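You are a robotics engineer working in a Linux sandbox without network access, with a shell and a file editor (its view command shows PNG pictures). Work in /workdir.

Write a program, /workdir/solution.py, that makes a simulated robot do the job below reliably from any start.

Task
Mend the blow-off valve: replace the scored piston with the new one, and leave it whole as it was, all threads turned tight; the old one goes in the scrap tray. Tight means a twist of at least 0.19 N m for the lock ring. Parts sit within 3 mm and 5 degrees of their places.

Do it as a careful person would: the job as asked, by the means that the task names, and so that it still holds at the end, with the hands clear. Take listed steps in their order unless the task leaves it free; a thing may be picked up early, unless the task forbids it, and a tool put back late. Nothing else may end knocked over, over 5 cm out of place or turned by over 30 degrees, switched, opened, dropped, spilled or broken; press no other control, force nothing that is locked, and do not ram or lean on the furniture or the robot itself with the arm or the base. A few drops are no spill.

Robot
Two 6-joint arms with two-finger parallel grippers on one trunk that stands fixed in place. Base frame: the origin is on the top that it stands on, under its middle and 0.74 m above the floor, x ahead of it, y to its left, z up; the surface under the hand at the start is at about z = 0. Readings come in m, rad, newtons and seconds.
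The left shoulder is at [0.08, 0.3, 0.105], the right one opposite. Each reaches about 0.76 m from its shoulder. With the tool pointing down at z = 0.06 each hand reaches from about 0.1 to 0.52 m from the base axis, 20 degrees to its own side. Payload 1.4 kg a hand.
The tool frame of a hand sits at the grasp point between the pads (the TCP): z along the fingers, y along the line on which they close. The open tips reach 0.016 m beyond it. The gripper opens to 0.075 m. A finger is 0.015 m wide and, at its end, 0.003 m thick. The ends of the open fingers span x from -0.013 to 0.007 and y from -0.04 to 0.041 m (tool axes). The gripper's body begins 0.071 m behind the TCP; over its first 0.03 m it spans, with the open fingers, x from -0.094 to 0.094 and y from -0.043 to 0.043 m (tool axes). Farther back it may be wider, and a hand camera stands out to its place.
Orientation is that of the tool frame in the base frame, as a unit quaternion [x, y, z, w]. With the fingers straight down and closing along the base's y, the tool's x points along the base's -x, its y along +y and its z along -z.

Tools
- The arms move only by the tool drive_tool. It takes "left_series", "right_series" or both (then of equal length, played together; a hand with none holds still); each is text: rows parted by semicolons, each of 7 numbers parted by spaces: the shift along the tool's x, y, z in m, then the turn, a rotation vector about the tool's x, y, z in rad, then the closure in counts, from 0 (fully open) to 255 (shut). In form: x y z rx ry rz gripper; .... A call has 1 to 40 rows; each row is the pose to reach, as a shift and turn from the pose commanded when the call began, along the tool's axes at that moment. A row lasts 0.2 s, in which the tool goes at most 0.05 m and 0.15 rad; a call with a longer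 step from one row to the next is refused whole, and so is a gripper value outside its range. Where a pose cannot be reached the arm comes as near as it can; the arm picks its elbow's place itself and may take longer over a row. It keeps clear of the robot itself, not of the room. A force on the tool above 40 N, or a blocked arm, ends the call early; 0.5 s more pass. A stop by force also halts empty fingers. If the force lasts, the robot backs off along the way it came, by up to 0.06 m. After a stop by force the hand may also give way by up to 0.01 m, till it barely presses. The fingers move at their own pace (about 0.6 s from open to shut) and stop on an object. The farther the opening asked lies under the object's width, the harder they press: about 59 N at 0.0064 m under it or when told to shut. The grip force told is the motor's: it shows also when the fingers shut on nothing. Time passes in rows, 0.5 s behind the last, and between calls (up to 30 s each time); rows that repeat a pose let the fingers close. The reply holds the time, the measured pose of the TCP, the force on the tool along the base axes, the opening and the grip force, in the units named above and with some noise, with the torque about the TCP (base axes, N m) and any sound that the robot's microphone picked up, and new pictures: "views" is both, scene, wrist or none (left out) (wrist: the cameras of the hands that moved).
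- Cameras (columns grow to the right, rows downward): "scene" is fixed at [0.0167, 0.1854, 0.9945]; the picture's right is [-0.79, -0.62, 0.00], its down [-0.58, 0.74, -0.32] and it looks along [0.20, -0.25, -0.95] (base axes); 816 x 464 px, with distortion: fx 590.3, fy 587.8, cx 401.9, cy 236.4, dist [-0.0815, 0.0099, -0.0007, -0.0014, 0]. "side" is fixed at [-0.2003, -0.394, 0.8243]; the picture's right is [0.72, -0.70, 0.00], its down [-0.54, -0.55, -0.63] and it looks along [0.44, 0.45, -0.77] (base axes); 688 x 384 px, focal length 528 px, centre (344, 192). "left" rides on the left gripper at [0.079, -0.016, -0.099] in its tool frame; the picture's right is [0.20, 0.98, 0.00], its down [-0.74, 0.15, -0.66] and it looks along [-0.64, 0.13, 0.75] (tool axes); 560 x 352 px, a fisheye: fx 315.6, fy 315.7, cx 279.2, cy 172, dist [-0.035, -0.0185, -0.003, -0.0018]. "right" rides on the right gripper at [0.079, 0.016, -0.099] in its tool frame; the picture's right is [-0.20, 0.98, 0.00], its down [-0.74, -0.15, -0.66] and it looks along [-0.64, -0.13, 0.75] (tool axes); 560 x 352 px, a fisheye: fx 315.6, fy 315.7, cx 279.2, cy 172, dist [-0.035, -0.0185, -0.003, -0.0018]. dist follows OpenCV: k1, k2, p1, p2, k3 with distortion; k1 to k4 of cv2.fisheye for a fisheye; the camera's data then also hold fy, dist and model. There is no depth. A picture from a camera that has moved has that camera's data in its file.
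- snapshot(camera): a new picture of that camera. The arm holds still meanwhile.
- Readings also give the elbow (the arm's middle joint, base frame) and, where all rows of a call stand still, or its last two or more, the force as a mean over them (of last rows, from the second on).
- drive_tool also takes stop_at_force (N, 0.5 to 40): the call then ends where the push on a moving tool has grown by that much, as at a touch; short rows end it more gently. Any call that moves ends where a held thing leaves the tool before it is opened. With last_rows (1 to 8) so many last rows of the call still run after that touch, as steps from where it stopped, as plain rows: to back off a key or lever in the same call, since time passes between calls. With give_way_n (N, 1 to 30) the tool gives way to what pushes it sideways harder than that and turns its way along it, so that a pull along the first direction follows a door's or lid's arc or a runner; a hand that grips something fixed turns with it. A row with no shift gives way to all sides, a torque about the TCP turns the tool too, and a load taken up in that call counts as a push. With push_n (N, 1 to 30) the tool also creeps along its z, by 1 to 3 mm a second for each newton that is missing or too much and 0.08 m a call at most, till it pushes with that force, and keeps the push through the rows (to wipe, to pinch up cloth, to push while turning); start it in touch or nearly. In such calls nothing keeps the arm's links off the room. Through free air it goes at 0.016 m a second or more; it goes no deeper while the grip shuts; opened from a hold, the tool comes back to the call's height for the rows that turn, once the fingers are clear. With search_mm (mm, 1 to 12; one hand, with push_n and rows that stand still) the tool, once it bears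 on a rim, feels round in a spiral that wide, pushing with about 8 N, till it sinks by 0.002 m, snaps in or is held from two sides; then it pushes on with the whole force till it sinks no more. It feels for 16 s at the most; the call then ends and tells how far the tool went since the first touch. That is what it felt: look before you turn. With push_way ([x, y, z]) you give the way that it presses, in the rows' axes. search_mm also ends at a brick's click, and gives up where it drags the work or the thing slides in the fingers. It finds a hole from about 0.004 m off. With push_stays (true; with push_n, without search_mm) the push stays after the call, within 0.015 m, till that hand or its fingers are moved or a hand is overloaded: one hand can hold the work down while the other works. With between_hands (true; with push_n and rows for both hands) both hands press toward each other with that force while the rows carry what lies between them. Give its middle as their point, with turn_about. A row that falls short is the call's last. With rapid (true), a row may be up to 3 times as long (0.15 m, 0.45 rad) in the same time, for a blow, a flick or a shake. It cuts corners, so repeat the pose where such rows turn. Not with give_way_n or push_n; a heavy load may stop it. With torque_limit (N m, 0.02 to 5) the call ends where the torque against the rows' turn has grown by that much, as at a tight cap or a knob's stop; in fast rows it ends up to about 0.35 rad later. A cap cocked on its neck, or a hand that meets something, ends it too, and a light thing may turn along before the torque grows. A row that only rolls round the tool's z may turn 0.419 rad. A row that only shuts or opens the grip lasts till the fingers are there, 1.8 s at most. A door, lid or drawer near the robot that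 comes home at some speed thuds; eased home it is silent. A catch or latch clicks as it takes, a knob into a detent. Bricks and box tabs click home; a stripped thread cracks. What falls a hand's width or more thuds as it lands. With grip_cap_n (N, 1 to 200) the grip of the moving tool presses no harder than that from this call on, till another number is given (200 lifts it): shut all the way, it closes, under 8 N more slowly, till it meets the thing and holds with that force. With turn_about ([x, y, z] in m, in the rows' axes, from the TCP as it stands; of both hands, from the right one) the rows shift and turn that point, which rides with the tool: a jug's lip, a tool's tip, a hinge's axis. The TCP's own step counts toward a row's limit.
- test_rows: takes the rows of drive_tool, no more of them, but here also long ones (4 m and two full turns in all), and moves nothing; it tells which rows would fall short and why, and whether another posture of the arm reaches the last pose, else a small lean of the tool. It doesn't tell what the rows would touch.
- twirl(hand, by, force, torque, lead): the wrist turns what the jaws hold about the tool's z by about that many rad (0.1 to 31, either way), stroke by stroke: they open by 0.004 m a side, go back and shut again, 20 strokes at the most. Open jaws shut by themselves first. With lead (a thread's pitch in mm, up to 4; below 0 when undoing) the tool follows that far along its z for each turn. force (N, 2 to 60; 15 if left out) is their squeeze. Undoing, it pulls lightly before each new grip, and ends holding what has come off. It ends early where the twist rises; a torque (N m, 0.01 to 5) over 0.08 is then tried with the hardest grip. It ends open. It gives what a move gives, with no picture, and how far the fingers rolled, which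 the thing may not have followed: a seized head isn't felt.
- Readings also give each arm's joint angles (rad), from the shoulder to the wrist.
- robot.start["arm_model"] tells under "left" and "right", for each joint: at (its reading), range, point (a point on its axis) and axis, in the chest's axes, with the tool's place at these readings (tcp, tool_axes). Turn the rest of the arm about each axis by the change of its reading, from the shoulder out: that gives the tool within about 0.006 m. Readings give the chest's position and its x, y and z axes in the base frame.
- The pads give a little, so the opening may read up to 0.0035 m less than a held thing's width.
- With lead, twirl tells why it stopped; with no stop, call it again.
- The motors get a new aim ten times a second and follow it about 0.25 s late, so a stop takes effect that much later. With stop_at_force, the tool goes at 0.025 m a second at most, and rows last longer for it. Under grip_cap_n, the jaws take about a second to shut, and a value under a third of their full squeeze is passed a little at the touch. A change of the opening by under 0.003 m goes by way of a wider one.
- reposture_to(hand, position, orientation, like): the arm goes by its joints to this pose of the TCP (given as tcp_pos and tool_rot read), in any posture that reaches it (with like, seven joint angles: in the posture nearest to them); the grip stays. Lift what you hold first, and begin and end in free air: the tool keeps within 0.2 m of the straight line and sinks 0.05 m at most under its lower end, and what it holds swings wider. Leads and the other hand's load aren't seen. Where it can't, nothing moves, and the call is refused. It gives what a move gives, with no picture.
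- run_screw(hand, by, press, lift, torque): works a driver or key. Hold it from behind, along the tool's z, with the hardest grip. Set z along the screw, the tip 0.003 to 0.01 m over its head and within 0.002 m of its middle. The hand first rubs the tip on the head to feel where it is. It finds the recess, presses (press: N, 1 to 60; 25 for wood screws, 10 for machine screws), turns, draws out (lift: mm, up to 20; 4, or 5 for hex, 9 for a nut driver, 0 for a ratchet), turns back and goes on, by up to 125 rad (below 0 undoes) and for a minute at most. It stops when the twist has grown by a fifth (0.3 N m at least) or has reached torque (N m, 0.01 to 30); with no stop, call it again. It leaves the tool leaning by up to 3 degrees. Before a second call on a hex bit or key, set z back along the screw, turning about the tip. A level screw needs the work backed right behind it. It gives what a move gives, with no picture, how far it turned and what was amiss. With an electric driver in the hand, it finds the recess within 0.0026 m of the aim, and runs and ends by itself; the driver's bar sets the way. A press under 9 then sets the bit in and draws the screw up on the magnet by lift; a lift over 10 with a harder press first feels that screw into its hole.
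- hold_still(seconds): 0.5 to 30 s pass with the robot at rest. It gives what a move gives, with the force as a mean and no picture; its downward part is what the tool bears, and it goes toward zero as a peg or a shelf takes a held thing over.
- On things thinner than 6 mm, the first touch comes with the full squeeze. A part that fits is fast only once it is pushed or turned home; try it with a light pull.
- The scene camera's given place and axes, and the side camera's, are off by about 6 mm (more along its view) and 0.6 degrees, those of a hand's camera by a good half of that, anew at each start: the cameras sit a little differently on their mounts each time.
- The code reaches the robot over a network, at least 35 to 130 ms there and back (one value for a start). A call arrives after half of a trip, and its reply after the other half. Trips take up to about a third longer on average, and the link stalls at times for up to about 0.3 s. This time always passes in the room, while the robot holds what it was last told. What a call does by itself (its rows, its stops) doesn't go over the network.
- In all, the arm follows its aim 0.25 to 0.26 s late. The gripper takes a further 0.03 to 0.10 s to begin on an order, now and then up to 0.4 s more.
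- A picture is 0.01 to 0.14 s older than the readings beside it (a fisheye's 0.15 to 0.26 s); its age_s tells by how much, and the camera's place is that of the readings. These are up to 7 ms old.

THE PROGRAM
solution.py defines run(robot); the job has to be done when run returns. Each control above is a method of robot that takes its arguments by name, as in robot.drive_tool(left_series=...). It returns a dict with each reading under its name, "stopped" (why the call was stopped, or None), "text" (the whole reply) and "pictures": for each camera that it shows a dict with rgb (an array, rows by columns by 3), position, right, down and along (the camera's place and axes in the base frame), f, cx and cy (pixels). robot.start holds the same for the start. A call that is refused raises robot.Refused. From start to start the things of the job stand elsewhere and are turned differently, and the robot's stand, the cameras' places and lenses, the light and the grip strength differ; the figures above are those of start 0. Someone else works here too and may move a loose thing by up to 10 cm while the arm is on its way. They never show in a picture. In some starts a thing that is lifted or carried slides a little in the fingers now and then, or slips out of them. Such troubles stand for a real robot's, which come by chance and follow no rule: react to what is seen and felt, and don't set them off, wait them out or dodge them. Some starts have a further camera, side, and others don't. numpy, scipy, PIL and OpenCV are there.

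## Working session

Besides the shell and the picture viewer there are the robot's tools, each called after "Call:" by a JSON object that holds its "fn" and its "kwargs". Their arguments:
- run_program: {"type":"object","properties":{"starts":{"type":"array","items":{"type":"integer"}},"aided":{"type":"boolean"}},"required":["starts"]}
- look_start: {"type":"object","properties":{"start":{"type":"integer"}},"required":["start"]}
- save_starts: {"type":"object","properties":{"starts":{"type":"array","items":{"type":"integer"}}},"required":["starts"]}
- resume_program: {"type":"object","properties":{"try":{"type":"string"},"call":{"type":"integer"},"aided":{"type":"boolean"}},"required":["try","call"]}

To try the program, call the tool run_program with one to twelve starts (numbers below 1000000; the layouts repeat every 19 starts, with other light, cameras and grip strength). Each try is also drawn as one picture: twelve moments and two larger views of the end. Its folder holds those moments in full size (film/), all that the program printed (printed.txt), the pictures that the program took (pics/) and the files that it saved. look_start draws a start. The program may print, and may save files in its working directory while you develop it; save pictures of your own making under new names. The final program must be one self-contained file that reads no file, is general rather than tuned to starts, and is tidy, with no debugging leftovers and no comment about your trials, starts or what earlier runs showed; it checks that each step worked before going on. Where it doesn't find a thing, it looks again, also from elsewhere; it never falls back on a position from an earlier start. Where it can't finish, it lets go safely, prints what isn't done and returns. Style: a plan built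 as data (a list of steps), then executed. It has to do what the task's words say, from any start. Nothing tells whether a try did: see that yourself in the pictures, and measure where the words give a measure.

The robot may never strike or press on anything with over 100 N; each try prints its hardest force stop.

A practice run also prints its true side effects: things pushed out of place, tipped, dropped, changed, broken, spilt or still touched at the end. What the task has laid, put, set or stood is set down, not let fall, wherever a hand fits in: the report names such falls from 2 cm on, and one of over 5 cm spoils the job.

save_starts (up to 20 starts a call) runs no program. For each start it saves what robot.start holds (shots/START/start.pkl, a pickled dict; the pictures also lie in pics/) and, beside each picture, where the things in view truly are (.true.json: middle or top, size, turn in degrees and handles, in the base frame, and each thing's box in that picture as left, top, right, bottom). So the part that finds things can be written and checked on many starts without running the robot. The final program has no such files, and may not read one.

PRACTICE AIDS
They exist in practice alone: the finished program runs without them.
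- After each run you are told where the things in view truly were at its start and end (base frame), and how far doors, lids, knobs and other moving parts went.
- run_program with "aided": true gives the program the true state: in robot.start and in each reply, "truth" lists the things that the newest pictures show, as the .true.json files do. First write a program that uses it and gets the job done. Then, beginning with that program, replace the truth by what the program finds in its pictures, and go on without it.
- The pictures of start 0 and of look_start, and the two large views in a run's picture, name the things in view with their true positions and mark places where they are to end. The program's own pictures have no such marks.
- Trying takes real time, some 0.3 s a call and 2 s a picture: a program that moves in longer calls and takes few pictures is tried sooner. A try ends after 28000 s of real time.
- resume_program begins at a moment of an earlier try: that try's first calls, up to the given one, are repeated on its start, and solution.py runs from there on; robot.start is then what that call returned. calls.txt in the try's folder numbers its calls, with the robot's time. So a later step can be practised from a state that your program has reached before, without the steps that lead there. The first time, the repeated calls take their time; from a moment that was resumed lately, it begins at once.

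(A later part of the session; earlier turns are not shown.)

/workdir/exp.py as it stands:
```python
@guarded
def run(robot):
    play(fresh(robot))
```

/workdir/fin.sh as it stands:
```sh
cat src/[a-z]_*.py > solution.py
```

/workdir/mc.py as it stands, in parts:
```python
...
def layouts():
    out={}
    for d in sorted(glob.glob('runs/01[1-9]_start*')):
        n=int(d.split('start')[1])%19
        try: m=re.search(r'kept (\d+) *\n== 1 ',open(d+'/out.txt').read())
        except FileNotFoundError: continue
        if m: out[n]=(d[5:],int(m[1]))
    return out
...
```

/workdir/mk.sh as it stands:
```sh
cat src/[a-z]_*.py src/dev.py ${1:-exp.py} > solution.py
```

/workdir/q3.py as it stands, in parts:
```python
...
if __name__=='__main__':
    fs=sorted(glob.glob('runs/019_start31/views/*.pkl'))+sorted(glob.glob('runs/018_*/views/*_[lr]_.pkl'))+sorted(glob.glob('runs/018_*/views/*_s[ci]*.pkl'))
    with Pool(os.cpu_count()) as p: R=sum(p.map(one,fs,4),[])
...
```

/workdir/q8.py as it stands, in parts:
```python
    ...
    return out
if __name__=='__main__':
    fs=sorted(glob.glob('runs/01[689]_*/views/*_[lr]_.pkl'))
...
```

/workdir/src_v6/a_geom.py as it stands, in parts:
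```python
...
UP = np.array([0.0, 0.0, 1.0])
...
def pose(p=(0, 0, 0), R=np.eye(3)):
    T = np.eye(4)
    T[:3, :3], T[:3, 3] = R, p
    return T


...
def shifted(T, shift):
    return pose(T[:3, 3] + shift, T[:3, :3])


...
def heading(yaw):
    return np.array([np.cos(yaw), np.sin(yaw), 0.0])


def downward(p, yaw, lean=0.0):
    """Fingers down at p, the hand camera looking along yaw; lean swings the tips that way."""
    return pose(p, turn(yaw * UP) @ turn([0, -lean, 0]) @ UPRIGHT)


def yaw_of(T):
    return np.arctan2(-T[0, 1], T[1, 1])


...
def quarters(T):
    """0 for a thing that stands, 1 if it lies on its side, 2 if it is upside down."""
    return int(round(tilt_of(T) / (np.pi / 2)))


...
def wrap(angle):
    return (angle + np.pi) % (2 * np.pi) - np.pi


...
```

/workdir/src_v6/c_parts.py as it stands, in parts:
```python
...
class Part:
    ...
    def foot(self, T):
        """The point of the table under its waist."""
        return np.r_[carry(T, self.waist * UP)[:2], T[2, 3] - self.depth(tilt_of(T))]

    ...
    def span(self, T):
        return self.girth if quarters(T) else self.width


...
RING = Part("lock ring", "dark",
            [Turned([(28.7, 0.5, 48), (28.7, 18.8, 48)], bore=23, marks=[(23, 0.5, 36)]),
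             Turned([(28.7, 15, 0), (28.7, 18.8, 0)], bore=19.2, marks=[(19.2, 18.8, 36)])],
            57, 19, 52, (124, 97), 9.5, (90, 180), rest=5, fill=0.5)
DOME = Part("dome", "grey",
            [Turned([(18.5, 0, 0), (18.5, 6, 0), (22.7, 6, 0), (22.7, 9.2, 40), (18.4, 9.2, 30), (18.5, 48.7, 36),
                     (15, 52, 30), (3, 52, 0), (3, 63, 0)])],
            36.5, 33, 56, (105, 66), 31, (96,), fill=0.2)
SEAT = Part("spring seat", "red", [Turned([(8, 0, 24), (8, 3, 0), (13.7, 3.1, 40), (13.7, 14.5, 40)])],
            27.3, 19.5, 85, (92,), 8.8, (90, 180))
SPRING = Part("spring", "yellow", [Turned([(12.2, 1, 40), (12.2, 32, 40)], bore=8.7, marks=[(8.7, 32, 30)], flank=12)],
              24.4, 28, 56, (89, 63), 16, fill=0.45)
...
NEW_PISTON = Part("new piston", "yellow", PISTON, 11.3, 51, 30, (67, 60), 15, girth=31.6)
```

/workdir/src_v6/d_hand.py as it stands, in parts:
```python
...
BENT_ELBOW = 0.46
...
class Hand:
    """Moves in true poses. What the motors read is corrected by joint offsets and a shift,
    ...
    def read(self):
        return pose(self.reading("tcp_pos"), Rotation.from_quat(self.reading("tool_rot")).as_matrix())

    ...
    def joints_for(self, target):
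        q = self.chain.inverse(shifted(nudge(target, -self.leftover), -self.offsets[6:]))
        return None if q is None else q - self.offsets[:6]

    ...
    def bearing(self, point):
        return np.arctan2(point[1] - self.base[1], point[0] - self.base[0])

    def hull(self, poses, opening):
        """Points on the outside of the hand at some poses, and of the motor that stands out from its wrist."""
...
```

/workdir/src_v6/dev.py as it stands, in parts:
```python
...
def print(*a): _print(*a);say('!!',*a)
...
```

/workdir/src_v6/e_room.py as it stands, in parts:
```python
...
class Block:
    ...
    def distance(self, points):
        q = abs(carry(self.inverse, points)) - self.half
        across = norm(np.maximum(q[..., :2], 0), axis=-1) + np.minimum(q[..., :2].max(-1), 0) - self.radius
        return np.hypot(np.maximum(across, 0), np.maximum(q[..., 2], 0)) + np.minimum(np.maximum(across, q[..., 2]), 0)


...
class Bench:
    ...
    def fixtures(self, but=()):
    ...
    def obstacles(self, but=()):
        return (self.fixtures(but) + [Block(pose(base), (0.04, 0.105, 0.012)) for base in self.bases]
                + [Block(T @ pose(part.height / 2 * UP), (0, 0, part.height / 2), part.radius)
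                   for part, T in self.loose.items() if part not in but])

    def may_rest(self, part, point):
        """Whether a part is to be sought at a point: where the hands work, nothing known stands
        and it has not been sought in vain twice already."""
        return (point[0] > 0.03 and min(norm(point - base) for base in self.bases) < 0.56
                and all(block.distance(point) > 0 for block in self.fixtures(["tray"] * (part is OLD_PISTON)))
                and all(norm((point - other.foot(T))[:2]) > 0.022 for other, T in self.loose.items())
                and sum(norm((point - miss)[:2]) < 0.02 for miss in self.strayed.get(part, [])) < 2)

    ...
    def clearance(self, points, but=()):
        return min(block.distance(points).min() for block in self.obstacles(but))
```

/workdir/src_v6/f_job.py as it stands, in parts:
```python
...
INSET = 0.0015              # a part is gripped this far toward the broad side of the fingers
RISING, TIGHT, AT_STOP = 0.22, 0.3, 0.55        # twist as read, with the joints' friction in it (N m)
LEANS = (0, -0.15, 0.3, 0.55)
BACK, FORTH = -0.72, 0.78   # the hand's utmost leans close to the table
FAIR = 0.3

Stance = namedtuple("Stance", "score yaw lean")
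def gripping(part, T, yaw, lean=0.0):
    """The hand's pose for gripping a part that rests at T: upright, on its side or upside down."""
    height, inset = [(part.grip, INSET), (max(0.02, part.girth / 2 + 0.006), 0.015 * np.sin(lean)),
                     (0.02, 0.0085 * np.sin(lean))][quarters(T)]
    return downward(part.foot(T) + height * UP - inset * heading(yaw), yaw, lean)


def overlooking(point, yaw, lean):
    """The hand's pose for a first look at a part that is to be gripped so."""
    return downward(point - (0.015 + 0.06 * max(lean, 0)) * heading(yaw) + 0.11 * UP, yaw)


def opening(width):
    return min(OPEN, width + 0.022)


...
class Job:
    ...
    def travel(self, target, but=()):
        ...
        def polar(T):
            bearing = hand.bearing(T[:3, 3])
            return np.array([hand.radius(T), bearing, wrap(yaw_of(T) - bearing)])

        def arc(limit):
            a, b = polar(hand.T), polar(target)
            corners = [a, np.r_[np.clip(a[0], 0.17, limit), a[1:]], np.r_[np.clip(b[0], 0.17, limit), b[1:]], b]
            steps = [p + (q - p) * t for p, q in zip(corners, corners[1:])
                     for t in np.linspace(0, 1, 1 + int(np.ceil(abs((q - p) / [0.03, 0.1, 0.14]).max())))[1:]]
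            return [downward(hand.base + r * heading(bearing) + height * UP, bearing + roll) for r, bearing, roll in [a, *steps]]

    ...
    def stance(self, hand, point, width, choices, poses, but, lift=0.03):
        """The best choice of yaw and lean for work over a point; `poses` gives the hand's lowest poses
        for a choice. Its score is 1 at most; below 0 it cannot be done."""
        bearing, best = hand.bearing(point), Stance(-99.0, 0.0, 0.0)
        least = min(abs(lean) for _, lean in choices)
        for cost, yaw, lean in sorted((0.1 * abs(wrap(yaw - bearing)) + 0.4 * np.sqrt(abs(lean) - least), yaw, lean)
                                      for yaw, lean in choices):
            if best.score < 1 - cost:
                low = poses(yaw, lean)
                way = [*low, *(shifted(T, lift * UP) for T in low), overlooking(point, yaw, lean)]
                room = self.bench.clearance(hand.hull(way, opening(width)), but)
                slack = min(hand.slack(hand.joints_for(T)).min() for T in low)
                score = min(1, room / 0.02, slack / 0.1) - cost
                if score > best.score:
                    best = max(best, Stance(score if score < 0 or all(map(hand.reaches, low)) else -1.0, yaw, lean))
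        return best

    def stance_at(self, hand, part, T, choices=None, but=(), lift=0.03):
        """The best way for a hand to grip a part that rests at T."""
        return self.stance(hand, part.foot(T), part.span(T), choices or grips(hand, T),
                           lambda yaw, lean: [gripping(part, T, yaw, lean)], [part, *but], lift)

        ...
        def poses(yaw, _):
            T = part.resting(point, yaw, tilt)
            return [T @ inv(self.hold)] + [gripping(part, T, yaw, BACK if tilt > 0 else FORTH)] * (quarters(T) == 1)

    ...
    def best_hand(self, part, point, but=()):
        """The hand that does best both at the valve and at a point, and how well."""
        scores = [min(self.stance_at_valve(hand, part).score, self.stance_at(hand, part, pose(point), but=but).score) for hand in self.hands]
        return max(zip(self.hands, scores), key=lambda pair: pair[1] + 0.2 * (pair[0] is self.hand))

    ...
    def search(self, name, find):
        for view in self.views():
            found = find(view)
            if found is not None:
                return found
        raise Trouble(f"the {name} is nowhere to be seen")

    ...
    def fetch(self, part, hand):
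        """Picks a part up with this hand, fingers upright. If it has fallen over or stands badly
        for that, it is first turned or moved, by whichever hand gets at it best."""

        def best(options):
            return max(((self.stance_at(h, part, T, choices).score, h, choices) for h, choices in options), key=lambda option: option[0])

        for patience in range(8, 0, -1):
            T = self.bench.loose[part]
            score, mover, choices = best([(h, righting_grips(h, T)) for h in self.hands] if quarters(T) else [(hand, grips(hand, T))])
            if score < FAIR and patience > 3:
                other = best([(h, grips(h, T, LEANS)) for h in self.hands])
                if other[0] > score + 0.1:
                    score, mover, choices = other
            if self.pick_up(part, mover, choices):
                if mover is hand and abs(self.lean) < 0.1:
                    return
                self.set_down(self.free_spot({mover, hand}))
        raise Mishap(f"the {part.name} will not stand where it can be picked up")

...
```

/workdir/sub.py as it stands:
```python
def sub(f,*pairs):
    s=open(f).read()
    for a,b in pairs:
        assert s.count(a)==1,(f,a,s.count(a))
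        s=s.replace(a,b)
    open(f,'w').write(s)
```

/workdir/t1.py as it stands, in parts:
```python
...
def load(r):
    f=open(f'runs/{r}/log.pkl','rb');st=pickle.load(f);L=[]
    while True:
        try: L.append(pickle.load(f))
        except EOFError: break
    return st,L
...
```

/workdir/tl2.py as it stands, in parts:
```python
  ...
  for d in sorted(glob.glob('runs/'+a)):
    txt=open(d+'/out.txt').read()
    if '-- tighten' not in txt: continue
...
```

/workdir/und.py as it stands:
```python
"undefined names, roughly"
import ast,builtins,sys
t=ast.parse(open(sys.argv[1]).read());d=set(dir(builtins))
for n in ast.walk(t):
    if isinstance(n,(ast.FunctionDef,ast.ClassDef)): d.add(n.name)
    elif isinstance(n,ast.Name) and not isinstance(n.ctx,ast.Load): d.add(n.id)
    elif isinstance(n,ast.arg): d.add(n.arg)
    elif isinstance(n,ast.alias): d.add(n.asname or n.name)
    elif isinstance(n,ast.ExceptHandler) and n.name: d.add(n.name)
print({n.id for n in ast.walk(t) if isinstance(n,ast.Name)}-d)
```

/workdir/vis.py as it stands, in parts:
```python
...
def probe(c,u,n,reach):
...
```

```bash
cd /workdir && cat > cov.py <<'E'
"how well can a part be fetched after it has been moved by 5 to 10 cm"
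from ov import *
import re
PARTS={k:v for k,v in globals().items() if isinstance(v,Part)}
class U(pickle.Unpickler):
    def persistent_load(s,k): return PARTS[k]
    def find_class(s,m,n): return globals()[n] if n in globals() and isinstance(globals()[n],type) and m.startswith(('<','__main__','solution')) else super().find_class(m,n)
Hand.reaches=lambda s,T:True
def states(step=6):
    seen={}
    for d in sorted(glob.glob('runs/021_*')+glob.glob('runs/018_*')+glob.glob('runs/016_*'))[::-1]:
        lay=int(d.split('start')[1])%19
        if lay in seen: continue
        m=re.search(r'kept (\d+) \n== %d '%step,open(d+'/out.txt').read())
        if m:
            job,_=U(open(f'{d}/state_{m[1]}.pkl','rb')).load()
            if not hasattr(job.bench,'strayed'): job.bench.strayed={}
            for h in job.hands:
                if not hasattr(h,'sag'): h.sag=np.zeros(6)
                h.chain.low[2]=BENT_ELBOW
            seen[lay]=job
    return dict(sorted(seen.items()))
class Chosen(Exception): pass
def choice(job,part):
    def pick(part,hand,choices): raise Chosen(hand,job.stance_at(hand,part,job.bench.loose[part],choices))
    job.pick_up=pick
    hand,score=job.best_hand(part,part.foot(job.bench.loose[part]))
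    try: job.fetch(part,hand if score>FAIR else job.main)
    except Chosen as c: hand,st=c.args
    T=job.bench.loose[part];low=gripping(part,T,st.yaw,st.lean)
    way=[low,shifted(low,0.03*UP),overlooking(part.foot(T),st.yaw,st.lean)]
    return hand,st,job.bench.clearance(hand.hull(way,opening(part.span(T))),[part]),hand.slack(hand.joints_for(low)).min()
if __name__=='__main__':
    half,N=int(sys.argv[1]),int(sys.argv[2]);res=[]
    for lay,job in states().items():
        if lay%2!=half: continue
        rng=np.random.default_rng(lay);b=job.bench
        for part in NEW_PISTON,SPRING,SEAT,DOME,RING:
            p0=part.foot(b.loose[part])*[1,1,0];n=0
            while n<N:
                p=p0+rng.uniform(0.05,0.1)*heading(rng.uniform(0,7))
                if min(k.distance(p+0.002*UP) for k in b.obstacles([part]))<part.radius-0.002: continue
                n+=1;b.loose[part]=pose(p)
                hand,st,room,slack=choice(job,part)
                res.append((lay,part.name,p,hand.name,st.score,st.lean,room,slack))
                if room<0.004 or slack<0: print(lay,part.name,p[:2],hand.name,'score %.2f roll %.1f lean %.2f room %.0f slack %.2f'%(st.score,wrap(st.yaw-hand.bearing(p)),st.lean,room*1e3,slack),flush=True)
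            del b.loose[part];b.stack.append(part)
    pickle.dump(res,open(f'cov{half}.pkl','wb'));print(len(res),'samples; room<0:',sum(r[6]<0 for r in res),'room<4:',sum(r[6]<0.004 for r in res),'slack<0:',sum(r[7]<0 for r in res))
E
export OMP_NUM_THREADS=1 OPENBLAS_NUM_THREADS=1; time (python3 cov.py 0 20 > cov0.txt 2>&1 & python3 cov.py 1 20 > cov1.txt 2>&1; wait); cat cov0.txt cov1.txt
```

```text
0 spring [ 0.08 -0.01] right score -0.73 roll 0.0 lean 0.00 room -15 slack 0.51
0 spring [ 0.13 -0.01] right score -0.10 roll 0.9 lean 0.00 room -0 slack 0.52
0 spring seat [ 0.35 -0.05] right score 0.04 roll 1.5 lean 0.00 room 4 slack 0.45
0 spring seat [ 0.37 -0.06] left score -0.35 roll 0.9 lean 0.55 room 1 slack 0.75
0 spring seat [ 0.24 -0.12] right score 0.17 roll 0.0 lean 0.00 room 3 slack 0.58
0 spring seat [ 0.26 -0.19] right score 0.01 roll -0.6 lean 0.00 room 1 slack 0.59
0 dome [ 0.1  -0.04] left score 0.16 roll 0.0 lean 0.00 room 3 slack 0.44
0 dome [ 0.1  -0.02] left score 0.14 roll 0.3 lean 0.00 room 3 slack 0.47
0 dome [ 0.03 -0.07] left score -0.33 roll 1.2 lean 0.00 room -4 slack 0.41
0 dome [ 0.03 -0.08] left score -0.11 roll 1.2 lean 0.00 room 0 slack 0.41
0 dome [ 0.11 -0.03] right score 0.15 roll 0.0 lean 0.00 room 3 slack 0.51
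0 dome [ 0.08 -0.01] right score -0.73 roll 0.0 lean 0.00 room -15 slack 0.49
0 lock ring [ 0.43 -0.25] right score -0.31 roll 0.9 lean 0.55 room 1 slack 0.88
0 lock ring [ 0.44 -0.25] right score -0.37 roll 1.2 lean 0.55 room 1 slack 0.65
0 lock ring [ 0.4  -0.24] right score -0.34 roll 0.9 lean 0.55 room 1 slack 0.89
2 spring [0.06 0.05] right score -0.30 roll -1.5 lean 0.00 room -3 slack 0.53
2 spring [ 0.08 -0.02] left score -0.22 roll 1.8 lean 0.00 room -1 slack 0.35
2 spring [0.18 0.07] right score 0.12 roll 0.3 lean 0.00 room 3 slack 0.39
2 spring [ 0.07 -0.04] left score -0.32 roll 1.8 lean 0.00 room -3 slack 0.34
2 dome [ 0.13 -0.01] left score -0.00 roll -0.9 lean 0.00 room 2 slack 0.49
2 dome [ 0.09 -0.04] left score 0.18 roll 0.0 lean 0.00 room 4 slack 0.42
2 dome [ 0.01 -0.09] left score 0.11 roll 0.9 lean 0.00 room 4 slack 0.36
2 lock ring [ 0.39 -0.19] right score -0.83 roll 0.9 lean 0.55 room -9 slack 0.91
2 lock ring [ 0.37 -0.2 ] right score -0.36 roll 0.9 lean 0.55 room 0 slack 0.86
4 dome [ 0.08 -0.02] left score -0.15 roll 1.8 lean 0.00 room 1 slack 0.36
4 dome [ 0.08 -0.02] left score -0.35 roll 1.8 lean 0.00 room -3 slack 0.36
4 dome [ 0.08 -0.02] left score -0.29 roll 1.8 lean 0.00 room -2 slack 0.36
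6 spring [0.38 0.01] left score 0.04 roll -0.9 lean 0.00 room 3 slack 0.30
6 spring seat [0.39 0.14] right score -0.26 roll -0.9 lean 0.55 room 3 slack 0.31
8 spring seat [0.06 0.02] right score -0.44 roll -1.8 lean 0.00 room -5 slack 0.35
8 spring seat [0.07 0.01] right score -0.76 roll -1.8 lean 0.00 room -12 slack 0.35
8 spring seat [0.07 0.04] right score -0.18 roll -1.5 lean 0.00 room -1 slack 0.53
8 spring seat [0.09 0.06] right score 0.02 roll 0.0 lean 0.00 room 0 slack 0.45
8 spring seat [ 0.05 -0.05] left score -0.31 roll 1.5 lean 0.00 room -3 slack 0.54
8 lock ring [0.07 0.04] right score -0.28 roll -1.8 lean 0.00 room -2 slack 0.34
10 new piston [0.13 0.3 ] left score -0.45 roll 0.0 lean -0.15 room -6 slack 0.22
10 new piston [0.13 0.3 ] left score -0.45 roll 0.0 lean -0.15 room -6 slack 0.22
10 spring [0.27 0.24] left score -0.13 roll 0.3 lean 0.00 room -2 slack 0.57
10 spring seat [ 0.09 -0.02] left score -0.19 roll 1.8 lean 0.00 room -0 slack 0.33
10 spring seat [0.07 0.02] right score -0.41 roll -1.8 lean 0.00 room -5 slack 0.35
14 spring seat [ 0.17 -0.24] right score -0.08 roll -0.3 lean 0.00 room -1 slack 0.51
14 dome [ 0.08 -0.03] left score -0.05 roll 1.8 lean 0.00 room 3 slack 0.35
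14 dome [0.08 0.05] right score 0.04 roll -1.5 lean 0.00 room 4 slack 0.39
14 dome [ 0.08 -0.03] left score -0.14 roll 1.8 lean 0.00 room 1 slack 0.35
14 dome [0.1  0.01] left score 0.03 roll 0.6 lean 0.00 room 2 slack 0.51
14 dome [ 0.07 -0.03] left score -0.14 roll 1.8 lean 0.00 room 1 slack 0.35
14 dome [ 0.08 -0.  ] right score -0.79 roll -0.6 lean 0.00 room -15 slack 0.42
14 dome [0.06 0.05] right score -0.15 roll -1.5 lean 0.00 room 0 slack 0.39
16 spring [ 0.05 -0.17] right score 0.07 roll -0.6 lean 0.00 room 3 slack 0.45
16 spring [ 0.05 -0.06] left score -0.29 roll 1.2 lean 0.00 room -3 slack 0.45
16 spring [ 0.16 -0.2 ] right score 0.05 roll -0.3 lean 0.00 room 2 slack 0.49
16 spring seat [0.09 0.02] right score -0.19 roll -1.8 lean 0.00 room -0 slack 0.26
16 spring seat [0.07 0.03] right score -0.37 roll -1.8 lean 0.00 room -4 slack 0.26
18 dome [0.07 0.05] right score -0.19 roll -1.5 lean 0.00 room -1 slack 0.49
18 dome [0.05 0.06] right score -0.42 roll -1.2 lean 0.00 room -6 slack 0.44
18 dome [0.03 0.08] right score -0.18 roll -1.2 lean 0.00 room -1 slack 0.41
18 dome [-0.    0.09] right score -0.03 roll -0.9 lean 0.00 room 1 slack 0.36
1000 samples; room<0: 28 room<4: 57 slack<0: 0
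1 new piston [0.14 0.27] left score 0.14 roll 0.6 lean 0.00 room 4 slack 0.24
1 new piston [0.12 0.29] left score -0.45 roll 0.0 lean -0.15 room -6 slack 0.18
1 new piston [0.13 0.28] left score -0.39 roll 0.6 lean 0.00 room -7 slack 0.17
1 new piston [0.21 0.24] left score 0.14 roll 0.0 lean 0.00 room 3 slack 0.43
1 new piston [0.14 0.29] left score -0.11 roll 0.9 lean 0.00 room -0 slack 0.16
1 new piston [0.12 0.29] left score -0.45 roll 0.0 lean -0.15 room -6 slack 0.17
1 new piston [0.15 0.29] left score 0.04 roll 0.6 lean 0.00 room 2 slack 0.21
1 new piston [0.12 0.26] left score -0.52 roll 0.6 lean 0.00 room -9 slack 0.17
1 spring seat [0.42 0.35] left score -0.83 roll 0.3 lean 0.00 room -16 slack 0.49
1 spring seat [0.36 0.34] left score -0.11 roll 1.2 lean 0.00 room 0 slack 0.61
3 spring [0.26 0.06] right score -0.04 roll 1.8 lean 0.00 room 3 slack 0.27
3 spring seat [0.44 0.18] left score -0.23 roll 0.3 lean 0.55 room 2 slack 0.91
3 spring seat [0.44 0.12] right score -0.22 roll -0.9 lean 0.55 room 3 slack 0.02
3 spring seat [0.34 0.11] left score -0.24 roll 1.8 lean 0.00 room -1 slack 0.29
3 lock ring [0.08 0.01] right score -0.35 roll -1.8 lean 0.00 room -3 slack 0.33
3 lock ring [0.08 0.04] right score -0.01 roll -1.8 lean 0.00 room 3 slack 0.32
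5 spring [0.32 0.16] left score -0.06 roll 0.6 lean 0.00 room -0 slack 0.54
5 spring seat [ 0.08 -0.01] left score -0.68 roll 1.8 lean 0.00 room -10 slack 0.33
5 spring seat [ 0.09 -0.02] left score -0.15 roll 1.8 lean 0.00 room 1 slack 0.32
5 spring seat [0.07 0.03] right score -0.46 roll -1.8 lean 0.00 room -6 slack 0.35
7 spring seat [ 0.07 -0.05] left score -0.03 roll 1.5 lean 0.00 room 2 slack 0.50
7 spring seat [ 0.22 -0.02] left score -0.07 roll -1.8 lean 0.00 room 2 slack 0.30
7 spring seat [ 0.1 -0. ] left score 0.13 roll 0.3 lean 0.00 room 3 slack 0.51
7 spring seat [0.09 0.01] left score -0.17 roll 0.6 lean 0.00 room -2 slack 0.54
9 spring [ 0.25 -0.03] right score -0.02 roll 1.8 lean 0.00 room 3 slack 0.32
9 spring seat [ 0.24 -0.21] right score -0.01 roll -0.6 lean 0.00 room 1 slack 0.61
9 dome [0.08 0.01] right score -0.71 roll -0.6 lean 0.00 room -13 slack 0.50
9 dome [ 0.09 -0.02] left score 0.02 roll 1.8 lean 0.00 room 4 slack 0.35
11 new piston [0.14 0.26] left score 0.09 roll 0.6 lean 0.00 room 3 slack 0.31
11 new piston [0.13 0.25] left score -0.09 roll 0.9 lean 0.00 room 0 slack 0.28
11 spring [0.25 0.12] right score -0.01 roll 1.8 lean 0.00 room 3 slack 0.28
11 lock ring [ 0.09 -0.01] left score -0.56 roll 1.8 lean 0.00 room -8 slack 0.35
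13 new piston [ 0.02 -0.07] left score -0.44 roll 0.9 lean 0.00 room -7 slack 0.31
13 new piston [ 0.05 -0.05] left score -0.32 roll 1.5 lean 0.00 room -3 slack 0.40
13 new piston [ 0.04 -0.07] left score -0.11 roll 1.2 lean 0.00 room 0 slack 0.34
13 new piston [0.05 0.06] right score -0.59 roll -1.2 lean 0.00 room -9 slack 0.38
13 new piston [ 0.06 -0.05] left score -0.10 roll 1.5 lean 0.00 room 1 slack 0.40
13 spring [0.01 0.07] right score -0.19 roll -0.9 lean 0.00 room -2 slack 0.41
13 spring [0.13 0.05] left score 0.17 roll -0.3 lean 0.00 room 4 slack 0.56
13 spring [0.03 0.07] right score -0.63 roll -1.2 lean 0.00 room -10 slack 0.45
13 spring [0.04 0.18] left score -0.06 roll 0.6 lean 0.00 room 0 slack 0.52
13 spring [0.08 0.18] left score -0.06 roll 0.6 lean 0.00 room 0 slack 0.50
13 spring [0.05 0.04] right score -0.56 roll -1.5 lean 0.00 room -8 slack 0.51
13 spring seat [0.38 0.06] left score -0.23 roll 0.9 lean 0.55 room 3 slack 0.88
13 spring seat [0.37 0.08] left score -0.28 roll 0.9 lean 0.55 room 2 slack 0.89
13 spring seat [0.39 0.02] right score -0.20 roll -0.6 lean 0.55 room 3 slack 0.96
13 spring seat [0.36 0.11] right score -0.44 roll -0.6 lean 0.30 room -3 slack 0.35
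15 spring [ 0.06 -0.06] left score -0.19 roll 1.5 lean 0.00 room -1 slack 0.50
15 spring [ 0.06 -0.03] left score -0.51 roll 1.8 lean 0.00 room -7 slack 0.24
15 spring [0.06 0.08] left score -0.79 roll 0.9 lean 0.00 room -14 slack 0.56
15 spring [ 0.05 -0.04] left score -0.46 roll 1.5 lean 0.00 room -6 slack 0.51
15 spring [0.06 0.07] left score -0.69 roll 0.9 lean 0.00 room -12 slack 0.56
15 dome [0.09 0.02] right score 0.10 roll -0.3 lean 0.00 room 3 slack 0.46
15 dome [0.07 0.04] right score -0.33 roll -1.5 lean 0.00 room -4 slack 0.49
17 spring [0.05 0.05] right score -0.47 roll -1.5 lean 0.00 room -6 slack 0.49
17 spring [ 0.07 -0.01] left score -0.87 roll 0.6 lean 0.00 room -16 slack 0.52
17 spring [0.08 0.04] right score 0.01 roll -1.8 lean 0.00 room 4 slack 0.35
17 spring [ 0.07 -0.01] left score -0.95 roll 0.6 lean 0.00 room -18 slack 0.51
17 spring [0.09 0.01] left score 0.02 roll 0.6 lean 0.00 room 2 slack 0.53
17 spring seat [0.3 0.2] left score -0.03 roll -1.8 lean 0.00 room 3 slack 0.42
900 samples; room<0: 30 room<4: 60 slack<0: 0
real	8m5.827s
user	15m42.165s
sys	0m0.214s
```

```bash
cd /workdir && python3 - <<'E'
from sub import sub
sub('src/f_job.py',
("LEANS = (0, -0.15, 0.3, 0.55)\nBACK, FORTH = -0.72, 0.78   # the hand's utmost leans close to the table\n",
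 "BACK, FORTH = -0.72, 0.78   # the hand's utmost leans close to the table\nLEANS = (0, -0.15, 0.3, 0.55, FORTH)\n"),
('''    height, inset = [(part.grip, INSET), (max(0.02, part.girth / 2 + 0.006), 0.015 * np.sin(lean)),
                     (0.02, 0.0085 * np.sin(lean))][quarters(T)]
''','''    height, inset = [(part.grip, INSET + 0.0085 * np.sin(lean)), (max(0.02, part.girth / 2 + 0.006), 0.015 * np.sin(lean)),
                     (0.02, 0.0085 * np.sin(lean))][quarters(T)]
'''),
('''def overlooking(point, yaw, lean):
    """The hand's pose for a first look at a part that is to be gripped so."""
    return downward(point - (0.015 + 0.06 * max(lean, 0)) * heading(yaw) + 0.11 * UP, yaw)
''','''def straightened(T):
    """The hand come upright. From a forward lean it turns about its body, which draws the tips back."""
    yaw = yaw_of(T)
    return downward(T[:3, 3] - 0.12 * max(np.arcsin(T[:3, 2] @ heading(yaw)), 0) * heading(yaw), yaw)


def overlooking(point, yaw, lean):
    """The hand's pose for a first look at a part that is to be gripped so."""
    return straightened(downward(point - 0.015 * heading(yaw) + 0.11 * UP, yaw, lean))
'''),
("a, b = polar(hand.T), polar(target)","a, b = polar(straightened(hand.T)), polar(target)"),
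('''                low = poses(yaw, lean)
                way = [*low, *(shifted(T, lift * UP) for T in low), overlooking(point, yaw, lean)]
                room = self.bench.clearance(hand.hull(way, opening(width)), but)
                slack = min(hand.slack(hand.joints_for(T)).min() for T in low)
                score = min(1, room / 0.02, slack / 0.1) - cost
                if score > best.score:
                    best = max(best, Stance(score if score < 0 or all(map(hand.reaches, low)) else -1.0, yaw, lean))
''','''                low, high = poses(yaw, lean), overlooking(point, yaw, lean)
                room = self.bench.clearance(hand.hull([*low, *(shifted(T, lift * UP) for T in low), high], opening(width)), but)
                slack = min(hand.slack(hand.joints_for(T)).min() for T in low)
                ease = min(1, room / 0.02, slack / 0.1)
                score = ease - cost * abs(ease)
                if score > best.score:
                    allowed = score < -1 or all(map(hand.reaches, low + [high] * (lean > 0)))
                    best = max(best, Stance(score if allowed else -1.0, yaw, lean))
'''),
("if other[0] > score + 0.1:","if other[0] > 1.5 * score:"),
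)
sub('src/e_room.py',("point[0] > 0.03 and","point[0] > -0.02 and"))
E
cat q8.py | head -50
cat > pr2.py <<'E'
from cov import *
job=states()[17];out=pickle.load(open('runs/024_start1005/probe.pkl','rb'));rs=np.arange(0.19,0.04,-0.005)
blocks=job.bench.fixtures()[:2]
for h,way,off,lean,yaw,txt in out:
    if h!='left' or way!=0: continue
    m=re.search(r'row ([\d, ]+) \(',txt); bad=set(map(int,m[1].split(','))) if m else set()
    ok=[rs[i] for i in range(30) if i+3 not in bad]
    if ok:
        P=job.hands[0].hull([downward(min(ok)*heading(way)+0.02*UP,yaw,lean)],0.05)
        print(off,lean,round(min(ok)*1e3),[round(b.distance(P).min()*1e3) for b in blocks])
E
python3 pr2.py
```

```text
from ov import *
import time
from multiprocessing import Pool
N={'lock ring':RING,'valve dome':DOME,'spring seat':SEAT,'piston spring':SPRING,'new piston':NEW_PISTON,'scored piston':OLD_PISTON}
def one(f):
    cv2.setNumThreads(1)
    v=lv(f);out=[]
    for name,part in N.items():
        t=v.truth.get(name)
        if t is None or t['centre'][2]>0.035 or part.name not in v.loose: continue
        G=v.loose[part.name]
        q=carry(inv(v.T@inv(v.mount)),part.foot(G))
        if abs(q[1])>0.015 or abs(q[0])>0.07 or q[2]<0.09 or q[2]>0.135: continue
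        others=[(p.shape,v.loose[p.name]) for p in N.values() if p is not part and p.name in v.loose]
        G=pose(part.foot(G))
        t0=time.process_time();T=find_again(v,part,G,others,1.0);dt=time.process_time()-t0
        sup=fit_resting(v,part,G,others)[1]
        out.append('%s %s %s true tilt %d yaw %d sup %.2f found %s  %.1fs'%('  ' if T is not None and abs(tilt_of(T)/DEG-t['tilt'])<20 and sup>0.66 else '!!',f[5:],name,t['tilt'],t['yaw'],sup,None if T is None else (round(tilt_of(T)/DEG),round(top_way(T)/DEG),(carry(T,part.height/2*UP)-t['centre'])*1e3),dt))
    return out
if __name__=='__main__':
    fs=sorted(glob.glob('runs/01[689]_*/views/*_[lr]_.pkl'))
    with Pool(2) as p: R=sum(p.map(one,fs,4),[])
    print(len(R));print('\n'.join(r for r in R if r[0]!=' ' or '019' in r));print(max(float(r.split()[-1][:-1]) for r in R))
0 0 130 [5, -24]
0 0.3 90 [-4, -19]
0 0.55 65 [-3, -18]
0 0.78 60 [-5, 3]
0.4 0 140 [5, -5]
0.4 0.3 110 [1, -8]
0.4 0.55 80 [0, -12]
0.4 0.78 75 [-3, 8]
0.4 0.95 70 [-8, 7]
0.8 0 115 [-13, -7]
0.8 0.3 110 [-4, -13]
0.8 0.55 90 [-4, -20]
0.8 0.78 85 [-1, -1]
0.8 0.95 80 [-7, 8]
1.2 0 100 [-8, -16]
1.2 0.3 95 [-11, -4]
1.2 0.55 90 [-6, -6]
1.2 0.78 90 [-4, -7]
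1.2 0.95 85 [-5, -1]
1.57 0 95 [-6, 2]
1.57 0.3 95 [-6, -10]
1.57 0.55 95 [-5, 3]
1.57 0.78 90 [-8, -3]
1.57 0.95 90 [-6, -3]
```

```bash
cd /workdir && export OMP_NUM_THREADS=1 OPENBLAS_NUM_THREADS=1; time (python3 cov.py 0 20 > cov0.txt 2>&1 & python3 cov.py 1 20 > cov1.txt 2>&1; wait); cat cov0.txt cov1.txt | awk '$0 ~ /samples/ || $0 ~ /room -/ || $0 ~ /room [01] /'
```

```text
0 spring seat [ 0.26 -0.19] right score 0.06 roll -0.6 lean 0.00 room 1 slack 0.59
10 new piston [0.13 0.3 ] left score -0.35 roll 0.0 lean -0.15 room -6 slack 0.23
10 new piston [0.13 0.3 ] left score -0.35 roll 0.0 lean -0.15 room -6 slack 0.23
1000 samples; room<0: 2 room<4: 9 slack<0: 0
1 new piston [0.12 0.29] left score -0.35 roll 0.0 lean -0.15 room -6 slack 0.17
5 spring [0.32 0.16] left score -0.00 roll 0.6 lean 0.00 room -0 slack 0.54
13 new piston [ 0.02 -0.07] right score 0.03 roll 0.6 lean 0.78 room 1 slack 0.39
13 spring [0.01 0.07] right score -0.05 roll -0.9 lean -0.15 room -1 slack 0.27
13 spring [0.03 0.07] left score 0.03 roll -0.6 lean 0.78 room 1 slack 0.34
13 spring seat [0.36 0.11] right score 0.01 roll -0.3 lean 0.55 room 0 slack 0.94
15 spring [ 0.06 -0.03] left score -0.21 roll -1.5 lean 0.78 room -3 slack 0.28
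15 spring [0.06 0.08] left score 0.02 roll -0.6 lean 0.55 room 0 slack 0.38
15 spring [ 0.05 -0.04] right score 0.04 roll 0.6 lean 0.78 room 1 slack 0.37
900 samples; room<0: 4 room<4: 15 slack<0: 1
real	7m13.410s
user	14m1.381s
sys	0m0.206s
```

```bash
cd /workdir && df -h . | tail -1; sh mk.sh exp.py && python3 und.py solution.py
```

```text
/dev/vda        252G  9.9G   72G  13% /
set()
```

Call:
{"fn": "run_program", "kwargs": {"starts": [1005,85,2001,2002,2003,2004,2005,2006,2007,2008,2009,2010], "aided": true}}

```text
start 1005: the program ran to its end; ended at 169 s after 77 calls; force stops 0; side effects: bv ring is still touched; picture: runs/025_start1005/film.png
truly, at the start (base frame, m): new piston middle [0.22, 0.021, 0.027], turned -80.0 degrees; valve dome middle [0.315, 0.08, 0.088], turned -90.0 degrees; lock ring middle [0.315, 0.08, 0.062], turned -90.0 degrees; scrap top [0.3, -0.11, 0.004], turned -90.0 degrees; scrap tray middle [0.3, -0.11, 0.015], turned -90.0 degrees; leaflet middle [0.58, 0.058, 0.133], turned -93.0 degrees; aerosol can middle [0.73, -0.48, 0.098], turned -76.0 degrees
truly, at the end (base frame, m): new piston middle [0.22, 0.021, 0.027], turned -80.0 degrees; valve dome middle [0.315, 0.079, 0.088], turned -89.0 degrees; lock ring middle [0.315, 0.079, 0.139], turned -57.0 degrees; scrap top [0.3, -0.11, 0.004], turned -90.0 degrees; scrap tray middle [0.3, -0.11, 0.015], turned -90.0 degrees; leaflet middle [0.58, 0.058, 0.133], turned -93.0 degrees
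             ~~~~~~~^~~~~~~~~~~~
TypeError: can't multiply sequence by non-int of type 'numpy.bool'

start 85: the program ran to its end; ended at 172 s after 79 calls; force stops 0; side effects: bv ring is still touched; picture: runs/025_start85/film.png
truly, at the start (base frame, m): new piston middle [0.328, 0.117, 0.027], turned -143.0 degrees; valve dome middle [0.315, -0.07, 0.088], turned -90.0 degrees; lock ring middle [0.315, -0.07, 0.062], turned -90.0 degrees; scrap top [0.3, -0.26, 0.004], turned -90.0 degrees; scrap tray middle [0.3, -0.26, 0.015], turned -90.0 degrees; leaflet middle [0.541, -0.071, 0.133], turned -86.0 degrees; sealed tub middle [0.73, 0.48, 0.025], turned -104.0 degrees
truly, at the end (base frame, m): new piston middle [0.328, 0.117, 0.027], turned -143.0 degrees; valve dome middle [0.315, -0.07, 0.088], turned -90.0 degrees; lock ring middle [0.313, -0.069, 0.138], turned -62.0 degrees; scrap top [0.3, -0.26, 0.004], turned -90.0 degrees; leaflet middle [0.541, -0.071, 0.133], turned -86.0 degrees; scrap tray middle [0.3, -0.26, 0.015], turned -90.0 degrees
             ~~~~~~~^~~~~~~~~~~~
TypeError: can't multiply sequence by non-int of type 'numpy.bool'

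start 2001: the program ran to its end; ended at 165 s after 75 calls; force stops 0; side effects: bv ring is still touched; picture: runs/025_start2001/film.png
truly, at the start (base frame, m): new piston middle [0.149, 0.136, 0.027], turned -44.0 degrees; valve dome middle [0.215, 0.03, 0.088], turned -90.0 degrees; lock ring middle [0.215, 0.03, 0.062], turned -90.0 degrees; scrap top [0.2, -0.16, 0.004], turned -90.0 degrees; scrap tray middle [0.2, -0.16, 0.015], turned -90.0 degrees; leaflet middle [0.494, 0.047, 0.133], turned -91.0 degrees; aerosol can middle [0.63, -0.53, 0.098], turned -76.0 degrees; sealed tub middle [0.63, 0.58, 0.025], turned -104.0 degrees
truly, at the end (base frame, m): new piston middle [0.149, 0.136, 0.027], turned -44.0 degrees; valve dome middle [0.216, 0.03, 0.088], turned -90.0 degrees; lock ring middle [0.216, 0.03, 0.139], turned -56.0 degrees; scrap top [0.2, -0.16, 0.004], turned -90.0 degrees; scrap tray middle [0.2, -0.16, 0.015], turned -90.0 degrees; leaflet middle [0.494, 0.047, 0.133], turned -91.0 degrees
             ~~~~~~~^~~~~~~~~~~~
TypeError: can't multiply sequence by non-int of type 'numpy.bool'

start 2002: the program ran to its end; ended at 178 s after 79 calls; force stops 0; side effects: bv ring is still touched; picture: runs/025_start2002/film.png
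truly, at the start (base frame, m): new piston middle [0.408, 0.214, 0.027], turned -144.0 degrees; valve dome middle [0.315, 0.13, 0.088], turned -90.0 degrees; lock ring middle [0.315, 0.13, 0.062], turned -90.0 degrees; scrap top [0.3, -0.06, 0.004], turned -90.0 degrees; leaflet middle [0.585, 0.181, 0.133], turned -94.0 degrees; scrap tray middle [0.3, -0.06, 0.015], turned -90.0 degrees; aerosol can middle [0.73, -0.43, 0.098], turned -76.0 degrees
truly, at the end (base frame, m): new piston middle [0.408, 0.214, 0.027], turned -144.0 degrees; valve dome middle [0.315, 0.13, 0.088], turned -90.0 degrees; lock ring middle [0.316, 0.128, 0.141], turned -50.0 degrees; scrap top [0.3, -0.06, 0.004], turned -90.0 degrees; scrap tray middle [0.3, -0.06, 0.015], turned -90.0 degrees; leaflet middle [0.585, 0.181, 0.133], turned -94.0 degrees
             ~~~~~~~^~~~~~~~~~~~
TypeError: can't multiply sequence by non-int of type 'numpy.bool'

start 2003: the program ran to its end; ended at 179 s after 85 calls; force stops 0; side effects: bv ring is still touched; picture: runs/025_start2003/film.png
truly, at the start (base frame, m): new piston middle [0.363, 0.029, 0.027], turned -30.0 degrees; valve dome middle [0.265, 0.08, 0.088], turned -90.0 degrees; lock ring middle [0.265, 0.08, 0.062], turned -90.0 degrees; scrap top [0.25, -0.11, 0.004], turned -90.0 degrees; leaflet middle [0.532, 0.154, 0.133], turned -83.0 degrees; scrap tray middle [0.25, -0.11, 0.015], turned -90.0 degrees; aerosol can middle [0.68, -0.48, 0.098], turned -76.0 degrees; sealed tub middle [0.68, 0.63, 0.025], turned -104.0 degrees
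truly, at the end (base frame, m): new piston middle [0.363, 0.029, 0.027], turned -30.0 degrees; valve dome middle [0.266, 0.081, 0.088], turned -90.0 degrees; lock ring middle [0.266, 0.081, 0.14], turned -63.0 degrees; scrap top [0.25, -0.11, 0.004], turned -90.0 degrees; scrap tray middle [0.25, -0.11, 0.015], turned -90.0 degrees; leaflet middle [0.532, 0.154, 0.133], turned -83.0 degrees
             ~~~~~~~^~~~~~~~~~~~
TypeError: can't multiply sequence by non-int of type 'numpy.bool'

start 2004: the program ran to its end; ended at 174 s after 80 calls; force stops 0; side effects: bv ring is still touched; picture: runs/025_start2004/film.png
truly, at the start (base frame, m): new piston middle [0.328, 0.117, 0.027], turned -143.0 degrees; valve dome middle [0.315, -0.07, 0.088], turned -90.0 degrees; lock ring middle [0.315, -0.07, 0.062], turned -90.0 degrees; scrap top [0.3, -0.26, 0.004], turned -90.0 degrees; scrap tray middle [0.3, -0.26, 0.015], turned -90.0 degrees; leaflet middle [0.541, -0.071, 0.133], turned -86.0 degrees; sealed tub middle [0.73, 0.48, 0.025], turned -104.0 degrees
truly, at the end (base frame, m): new piston middle [0.328, 0.117, 0.027], turned -143.0 degrees; valve dome middle [0.315, -0.071, 0.088], turned -90.0 degrees; lock ring middle [0.315, -0.069, 0.142], turned -56.0 degrees; scrap top [0.3, -0.26, 0.004], turned -90.0 degrees; leaflet middle [0.541, -0.071, 0.133], turned -86.0 degrees; scrap tray middle [0.3, -0.26, 0.015], turned -90.0 degrees
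             ~~~~~~~^~~~~~~~~~~~
TypeError: can't multiply sequence by non-int of type 'numpy.bool'

start 2005: the program ran to its end; ended at 175 s after 82 calls; force stops 0; side effects: bv ring is still touched; picture: runs/025_start2005/film.png
truly, at the start (base frame, m): new piston middle [0.14, 0.243, 0.027], turned 153.0 degrees; valve dome middle [0.315, 0.08, 0.088], turned -90.0 degrees; lock ring middle [0.315, 0.08, 0.062], turned -90.0 degrees; scrap top [0.3, -0.11, 0.004], turned -90.0 degrees; scrap tray middle [0.3, -0.11, 0.015], turned -90.0 degrees; leaflet middle [0.544, 0.092, 0.133], turned -95.0 degrees; aerosol can middle [0.73, -0.48, 0.098], turned -76.0 degrees
truly, at the end (base frame, m): new piston middle [0.14, 0.243, 0.027], turned 153.0 degrees; valve dome middle [0.315, 0.08, 0.088], turned -90.0 degrees; lock ring middle [0.316, 0.08, 0.141], turned -52.0 degrees; scrap top [0.3, -0.11, 0.004], turned -90.0 degrees; leaflet middle [0.544, 0.092, 0.133], turned -95.0 degrees; scrap tray middle [0.3, -0.11, 0.015], turned -90.0 degrees
             ~~~~~~~^~~~~~~~~~~~
TypeError: can't multiply sequence by non-int of type 'numpy.bool'

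start 2006: the program ran to its end; ended at 177 s after 83 calls; force stops 0; side effects: bv ring is still touched; picture: runs/025_start2006/film.png
truly, at the start (base frame, m): new piston middle [0.12, 0.151, 0.027], turned -87.0 degrees; valve dome middle [0.315, 0.08, 0.088], turned -90.0 degrees; lock ring middle [0.315, 0.08, 0.062], turned -90.0 degrees; scrap top [0.3, -0.11, 0.004], turned -90.0 degrees; leaflet middle [0.556, 0.156, 0.133], turned -94.0 degrees; scrap tray middle [0.3, -0.11, 0.015], turned -90.0 degrees; aerosol can middle [0.73, -0.48, 0.098], turned -76.0 degrees
truly, at the end (base frame, m): new piston middle [0.12, 0.151, 0.027], turned -87.0 degrees; valve dome middle [0.315, 0.08, 0.088], turned -90.0 degrees; lock ring middle [0.315, 0.078, 0.141], turned -51.0 degrees; scrap top [0.3, -0.11, 0.004], turned -90.0 degrees; scrap tray middle [0.3, -0.11, 0.015], turned -90.0 degrees; leaflet middle [0.556, 0.156, 0.133], turned -94.0 degrees
             ~~~~~~~^~~~~~~~~~~~
TypeError: can't multiply sequence by non-int of type 'numpy.bool'

start 2007: the program ran to its end; ended at 179 s after 79 calls; force stops 0; side effects: bv ring is still touched; picture: runs/025_start2007/film.png
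truly, at the start (base frame, m): new piston middle [0.401, 0.213, 0.027], turned 136.0 degrees; valve dome middle [0.315, 0.03, 0.088], turned -90.0 degrees; lock ring middle [0.315, 0.03, 0.062], turned -90.0 degrees; scrap top [0.3, -0.16, 0.004], turned -90.0 degrees; scrap tray middle [0.3, -0.16, 0.015], turned -90.0 degrees; leaflet middle [0.573, 0.096, 0.133], turned -85.0 degrees; aerosol can middle [0.73, -0.53, 0.098], turned -76.0 degrees; sealed tub middle [0.73, 0.58, 0.025], turned -104.0 degrees
truly, at the end (base frame, m): new piston middle [0.401, 0.213, 0.027], turned 136.0 degrees; valve dome middle [0.315, 0.03, 0.088], turned -90.0 degrees; lock ring middle [0.316, 0.03, 0.14], turned -53.0 degrees; scrap top [0.3, -0.16, 0.004], turned -90.0 degrees; scrap tray middle [0.3, -0.16, 0.015], turned -90.0 degrees; leaflet middle [0.573, 0.096, 0.133], turned -85.0 degrees
             ~~~~~~~^~~~~~~~~~~~
TypeError: can't multiply sequence by non-int of type 'numpy.bool'

start 2008: the program ran to its end; ended at 184 s after 87 calls; force stops 0; side effects: bv ring is still touched; picture: runs/025_start2008/film.png
truly, at the start (base frame, m): new piston middle [0.102, -0.018, 0.027], turned -1.0 degrees; valve dome middle [0.215, 0.08, 0.088], turned -90.0 degrees; lock ring middle [0.215, 0.08, 0.062], turned -90.0 degrees; scrap top [0.2, -0.11, 0.004], turned -90.0 degrees; leaflet middle [0.469, 0.131, 0.133], turned -76.0 degrees; scrap tray middle [0.2, -0.11, 0.015], turned -90.0 degrees; aerosol can middle [0.63, -0.48, 0.098], turned -76.0 degrees
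truly, at the end (base frame, m): new piston middle [0.102, -0.018, 0.027], turned -1.0 degrees; valve dome middle [0.216, 0.08, 0.088], turned -91.0 degrees; lock ring middle [0.214, 0.08, 0.139], turned -52.0 degrees; scrap top [0.2, -0.11, 0.004], turned -90.0 degrees; scrap tray middle [0.2, -0.11, 0.015], turned -90.0 degrees; leaflet middle [0.469, 0.131, 0.133], turned -76.0 degrees
             ~~~~~~~^~~~~~~~~~~~
TypeError: can't multiply sequence by non-int of type 'numpy.bool'

start 2009: the program ran to its end; ended at 168 s after 75 calls; force stops 0; side effects: bv ring is still touched; picture: runs/025_start2009/film.png
truly, at the start (base frame, m): new piston middle [0.182, 0.112, 0.027], turned -13.0 degrees; valve dome middle [0.265, -0.02, 0.088], turned -90.0 degrees; lock ring middle [0.265, -0.02, 0.062], turned -90.0 degrees; scrap top [0.25, -0.21, 0.004], turned -90.0 degrees; leaflet middle [0.498, -0.154, 0.133], turned -80.0 degrees; scrap tray middle [0.25, -0.21, 0.015], turned -90.0 degrees; sealed tub middle [0.68, 0.53, 0.025], turned -104.0 degrees; aerosol can middle [0.68, -0.58, 0.098], turned -76.0 degrees
truly, at the end (base frame, m): new piston middle [0.182, 0.112, 0.027], turned -13.0 degrees; valve dome middle [0.265, -0.02, 0.088], turned -90.0 degrees; lock ring middle [0.266, -0.018, 0.137], turned -54.0 degrees; scrap top [0.25, -0.21, 0.004], turned -90.0 degrees; scrap tray middle [0.25, -0.21, 0.015], turned -90.0 degrees; leaflet middle [0.498, -0.154, 0.133], turned -80.0 degrees
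             ~~~~~~~^~~~~~~~~~~~
TypeError: can't multiply sequence by non-int of type 'numpy.bool'

start 2010: the program ran to its end; ended at 171 s after 79 calls; force stops 0; side effects: bv ring is still touched; picture: runs/025_start2010/film.png
truly, at the start (base frame, m): new piston middle [0.158, 0.195, 0.027], turned 27.0 degrees; valve dome middle [0.215, 0.08, 0.088], turned -90.0 degrees; lock ring middle [0.215, 0.08, 0.062], turned -90.0 degrees; scrap top [0.2, -0.11, 0.004], turned -90.0 degrees; leaflet middle [0.478, 0.054, 0.133], turned -106.0 degrees; scrap tray middle [0.2, -0.11, 0.015], turned -90.0 degrees; aerosol can middle [0.63, -0.48, 0.098], turned -76.0 degrees; sealed tub middle [0.63, 0.63, 0.025], turned -104.0 degrees
truly, at the end (base frame, m): new piston middle [0.158, 0.195, 0.027], turned 27.0 degrees; valve dome middle [0.216, 0.08, 0.088], turned -90.0 degrees; lock ring middle [0.216, 0.08, 0.142], turned -53.0 degrees; scrap top [0.2, -0.11, 0.004], turned -90.0 degrees; scrap tray middle [0.2, -0.11, 0.015], turned -90.0 degrees; leaflet middle [0.478, 0.054, 0.133], turned -106.0 degrees
             ~~~~~~~^~~~~~~~~~~~
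TypeError: can't multiply sequence by non-int of type 'numpy.bool'
```

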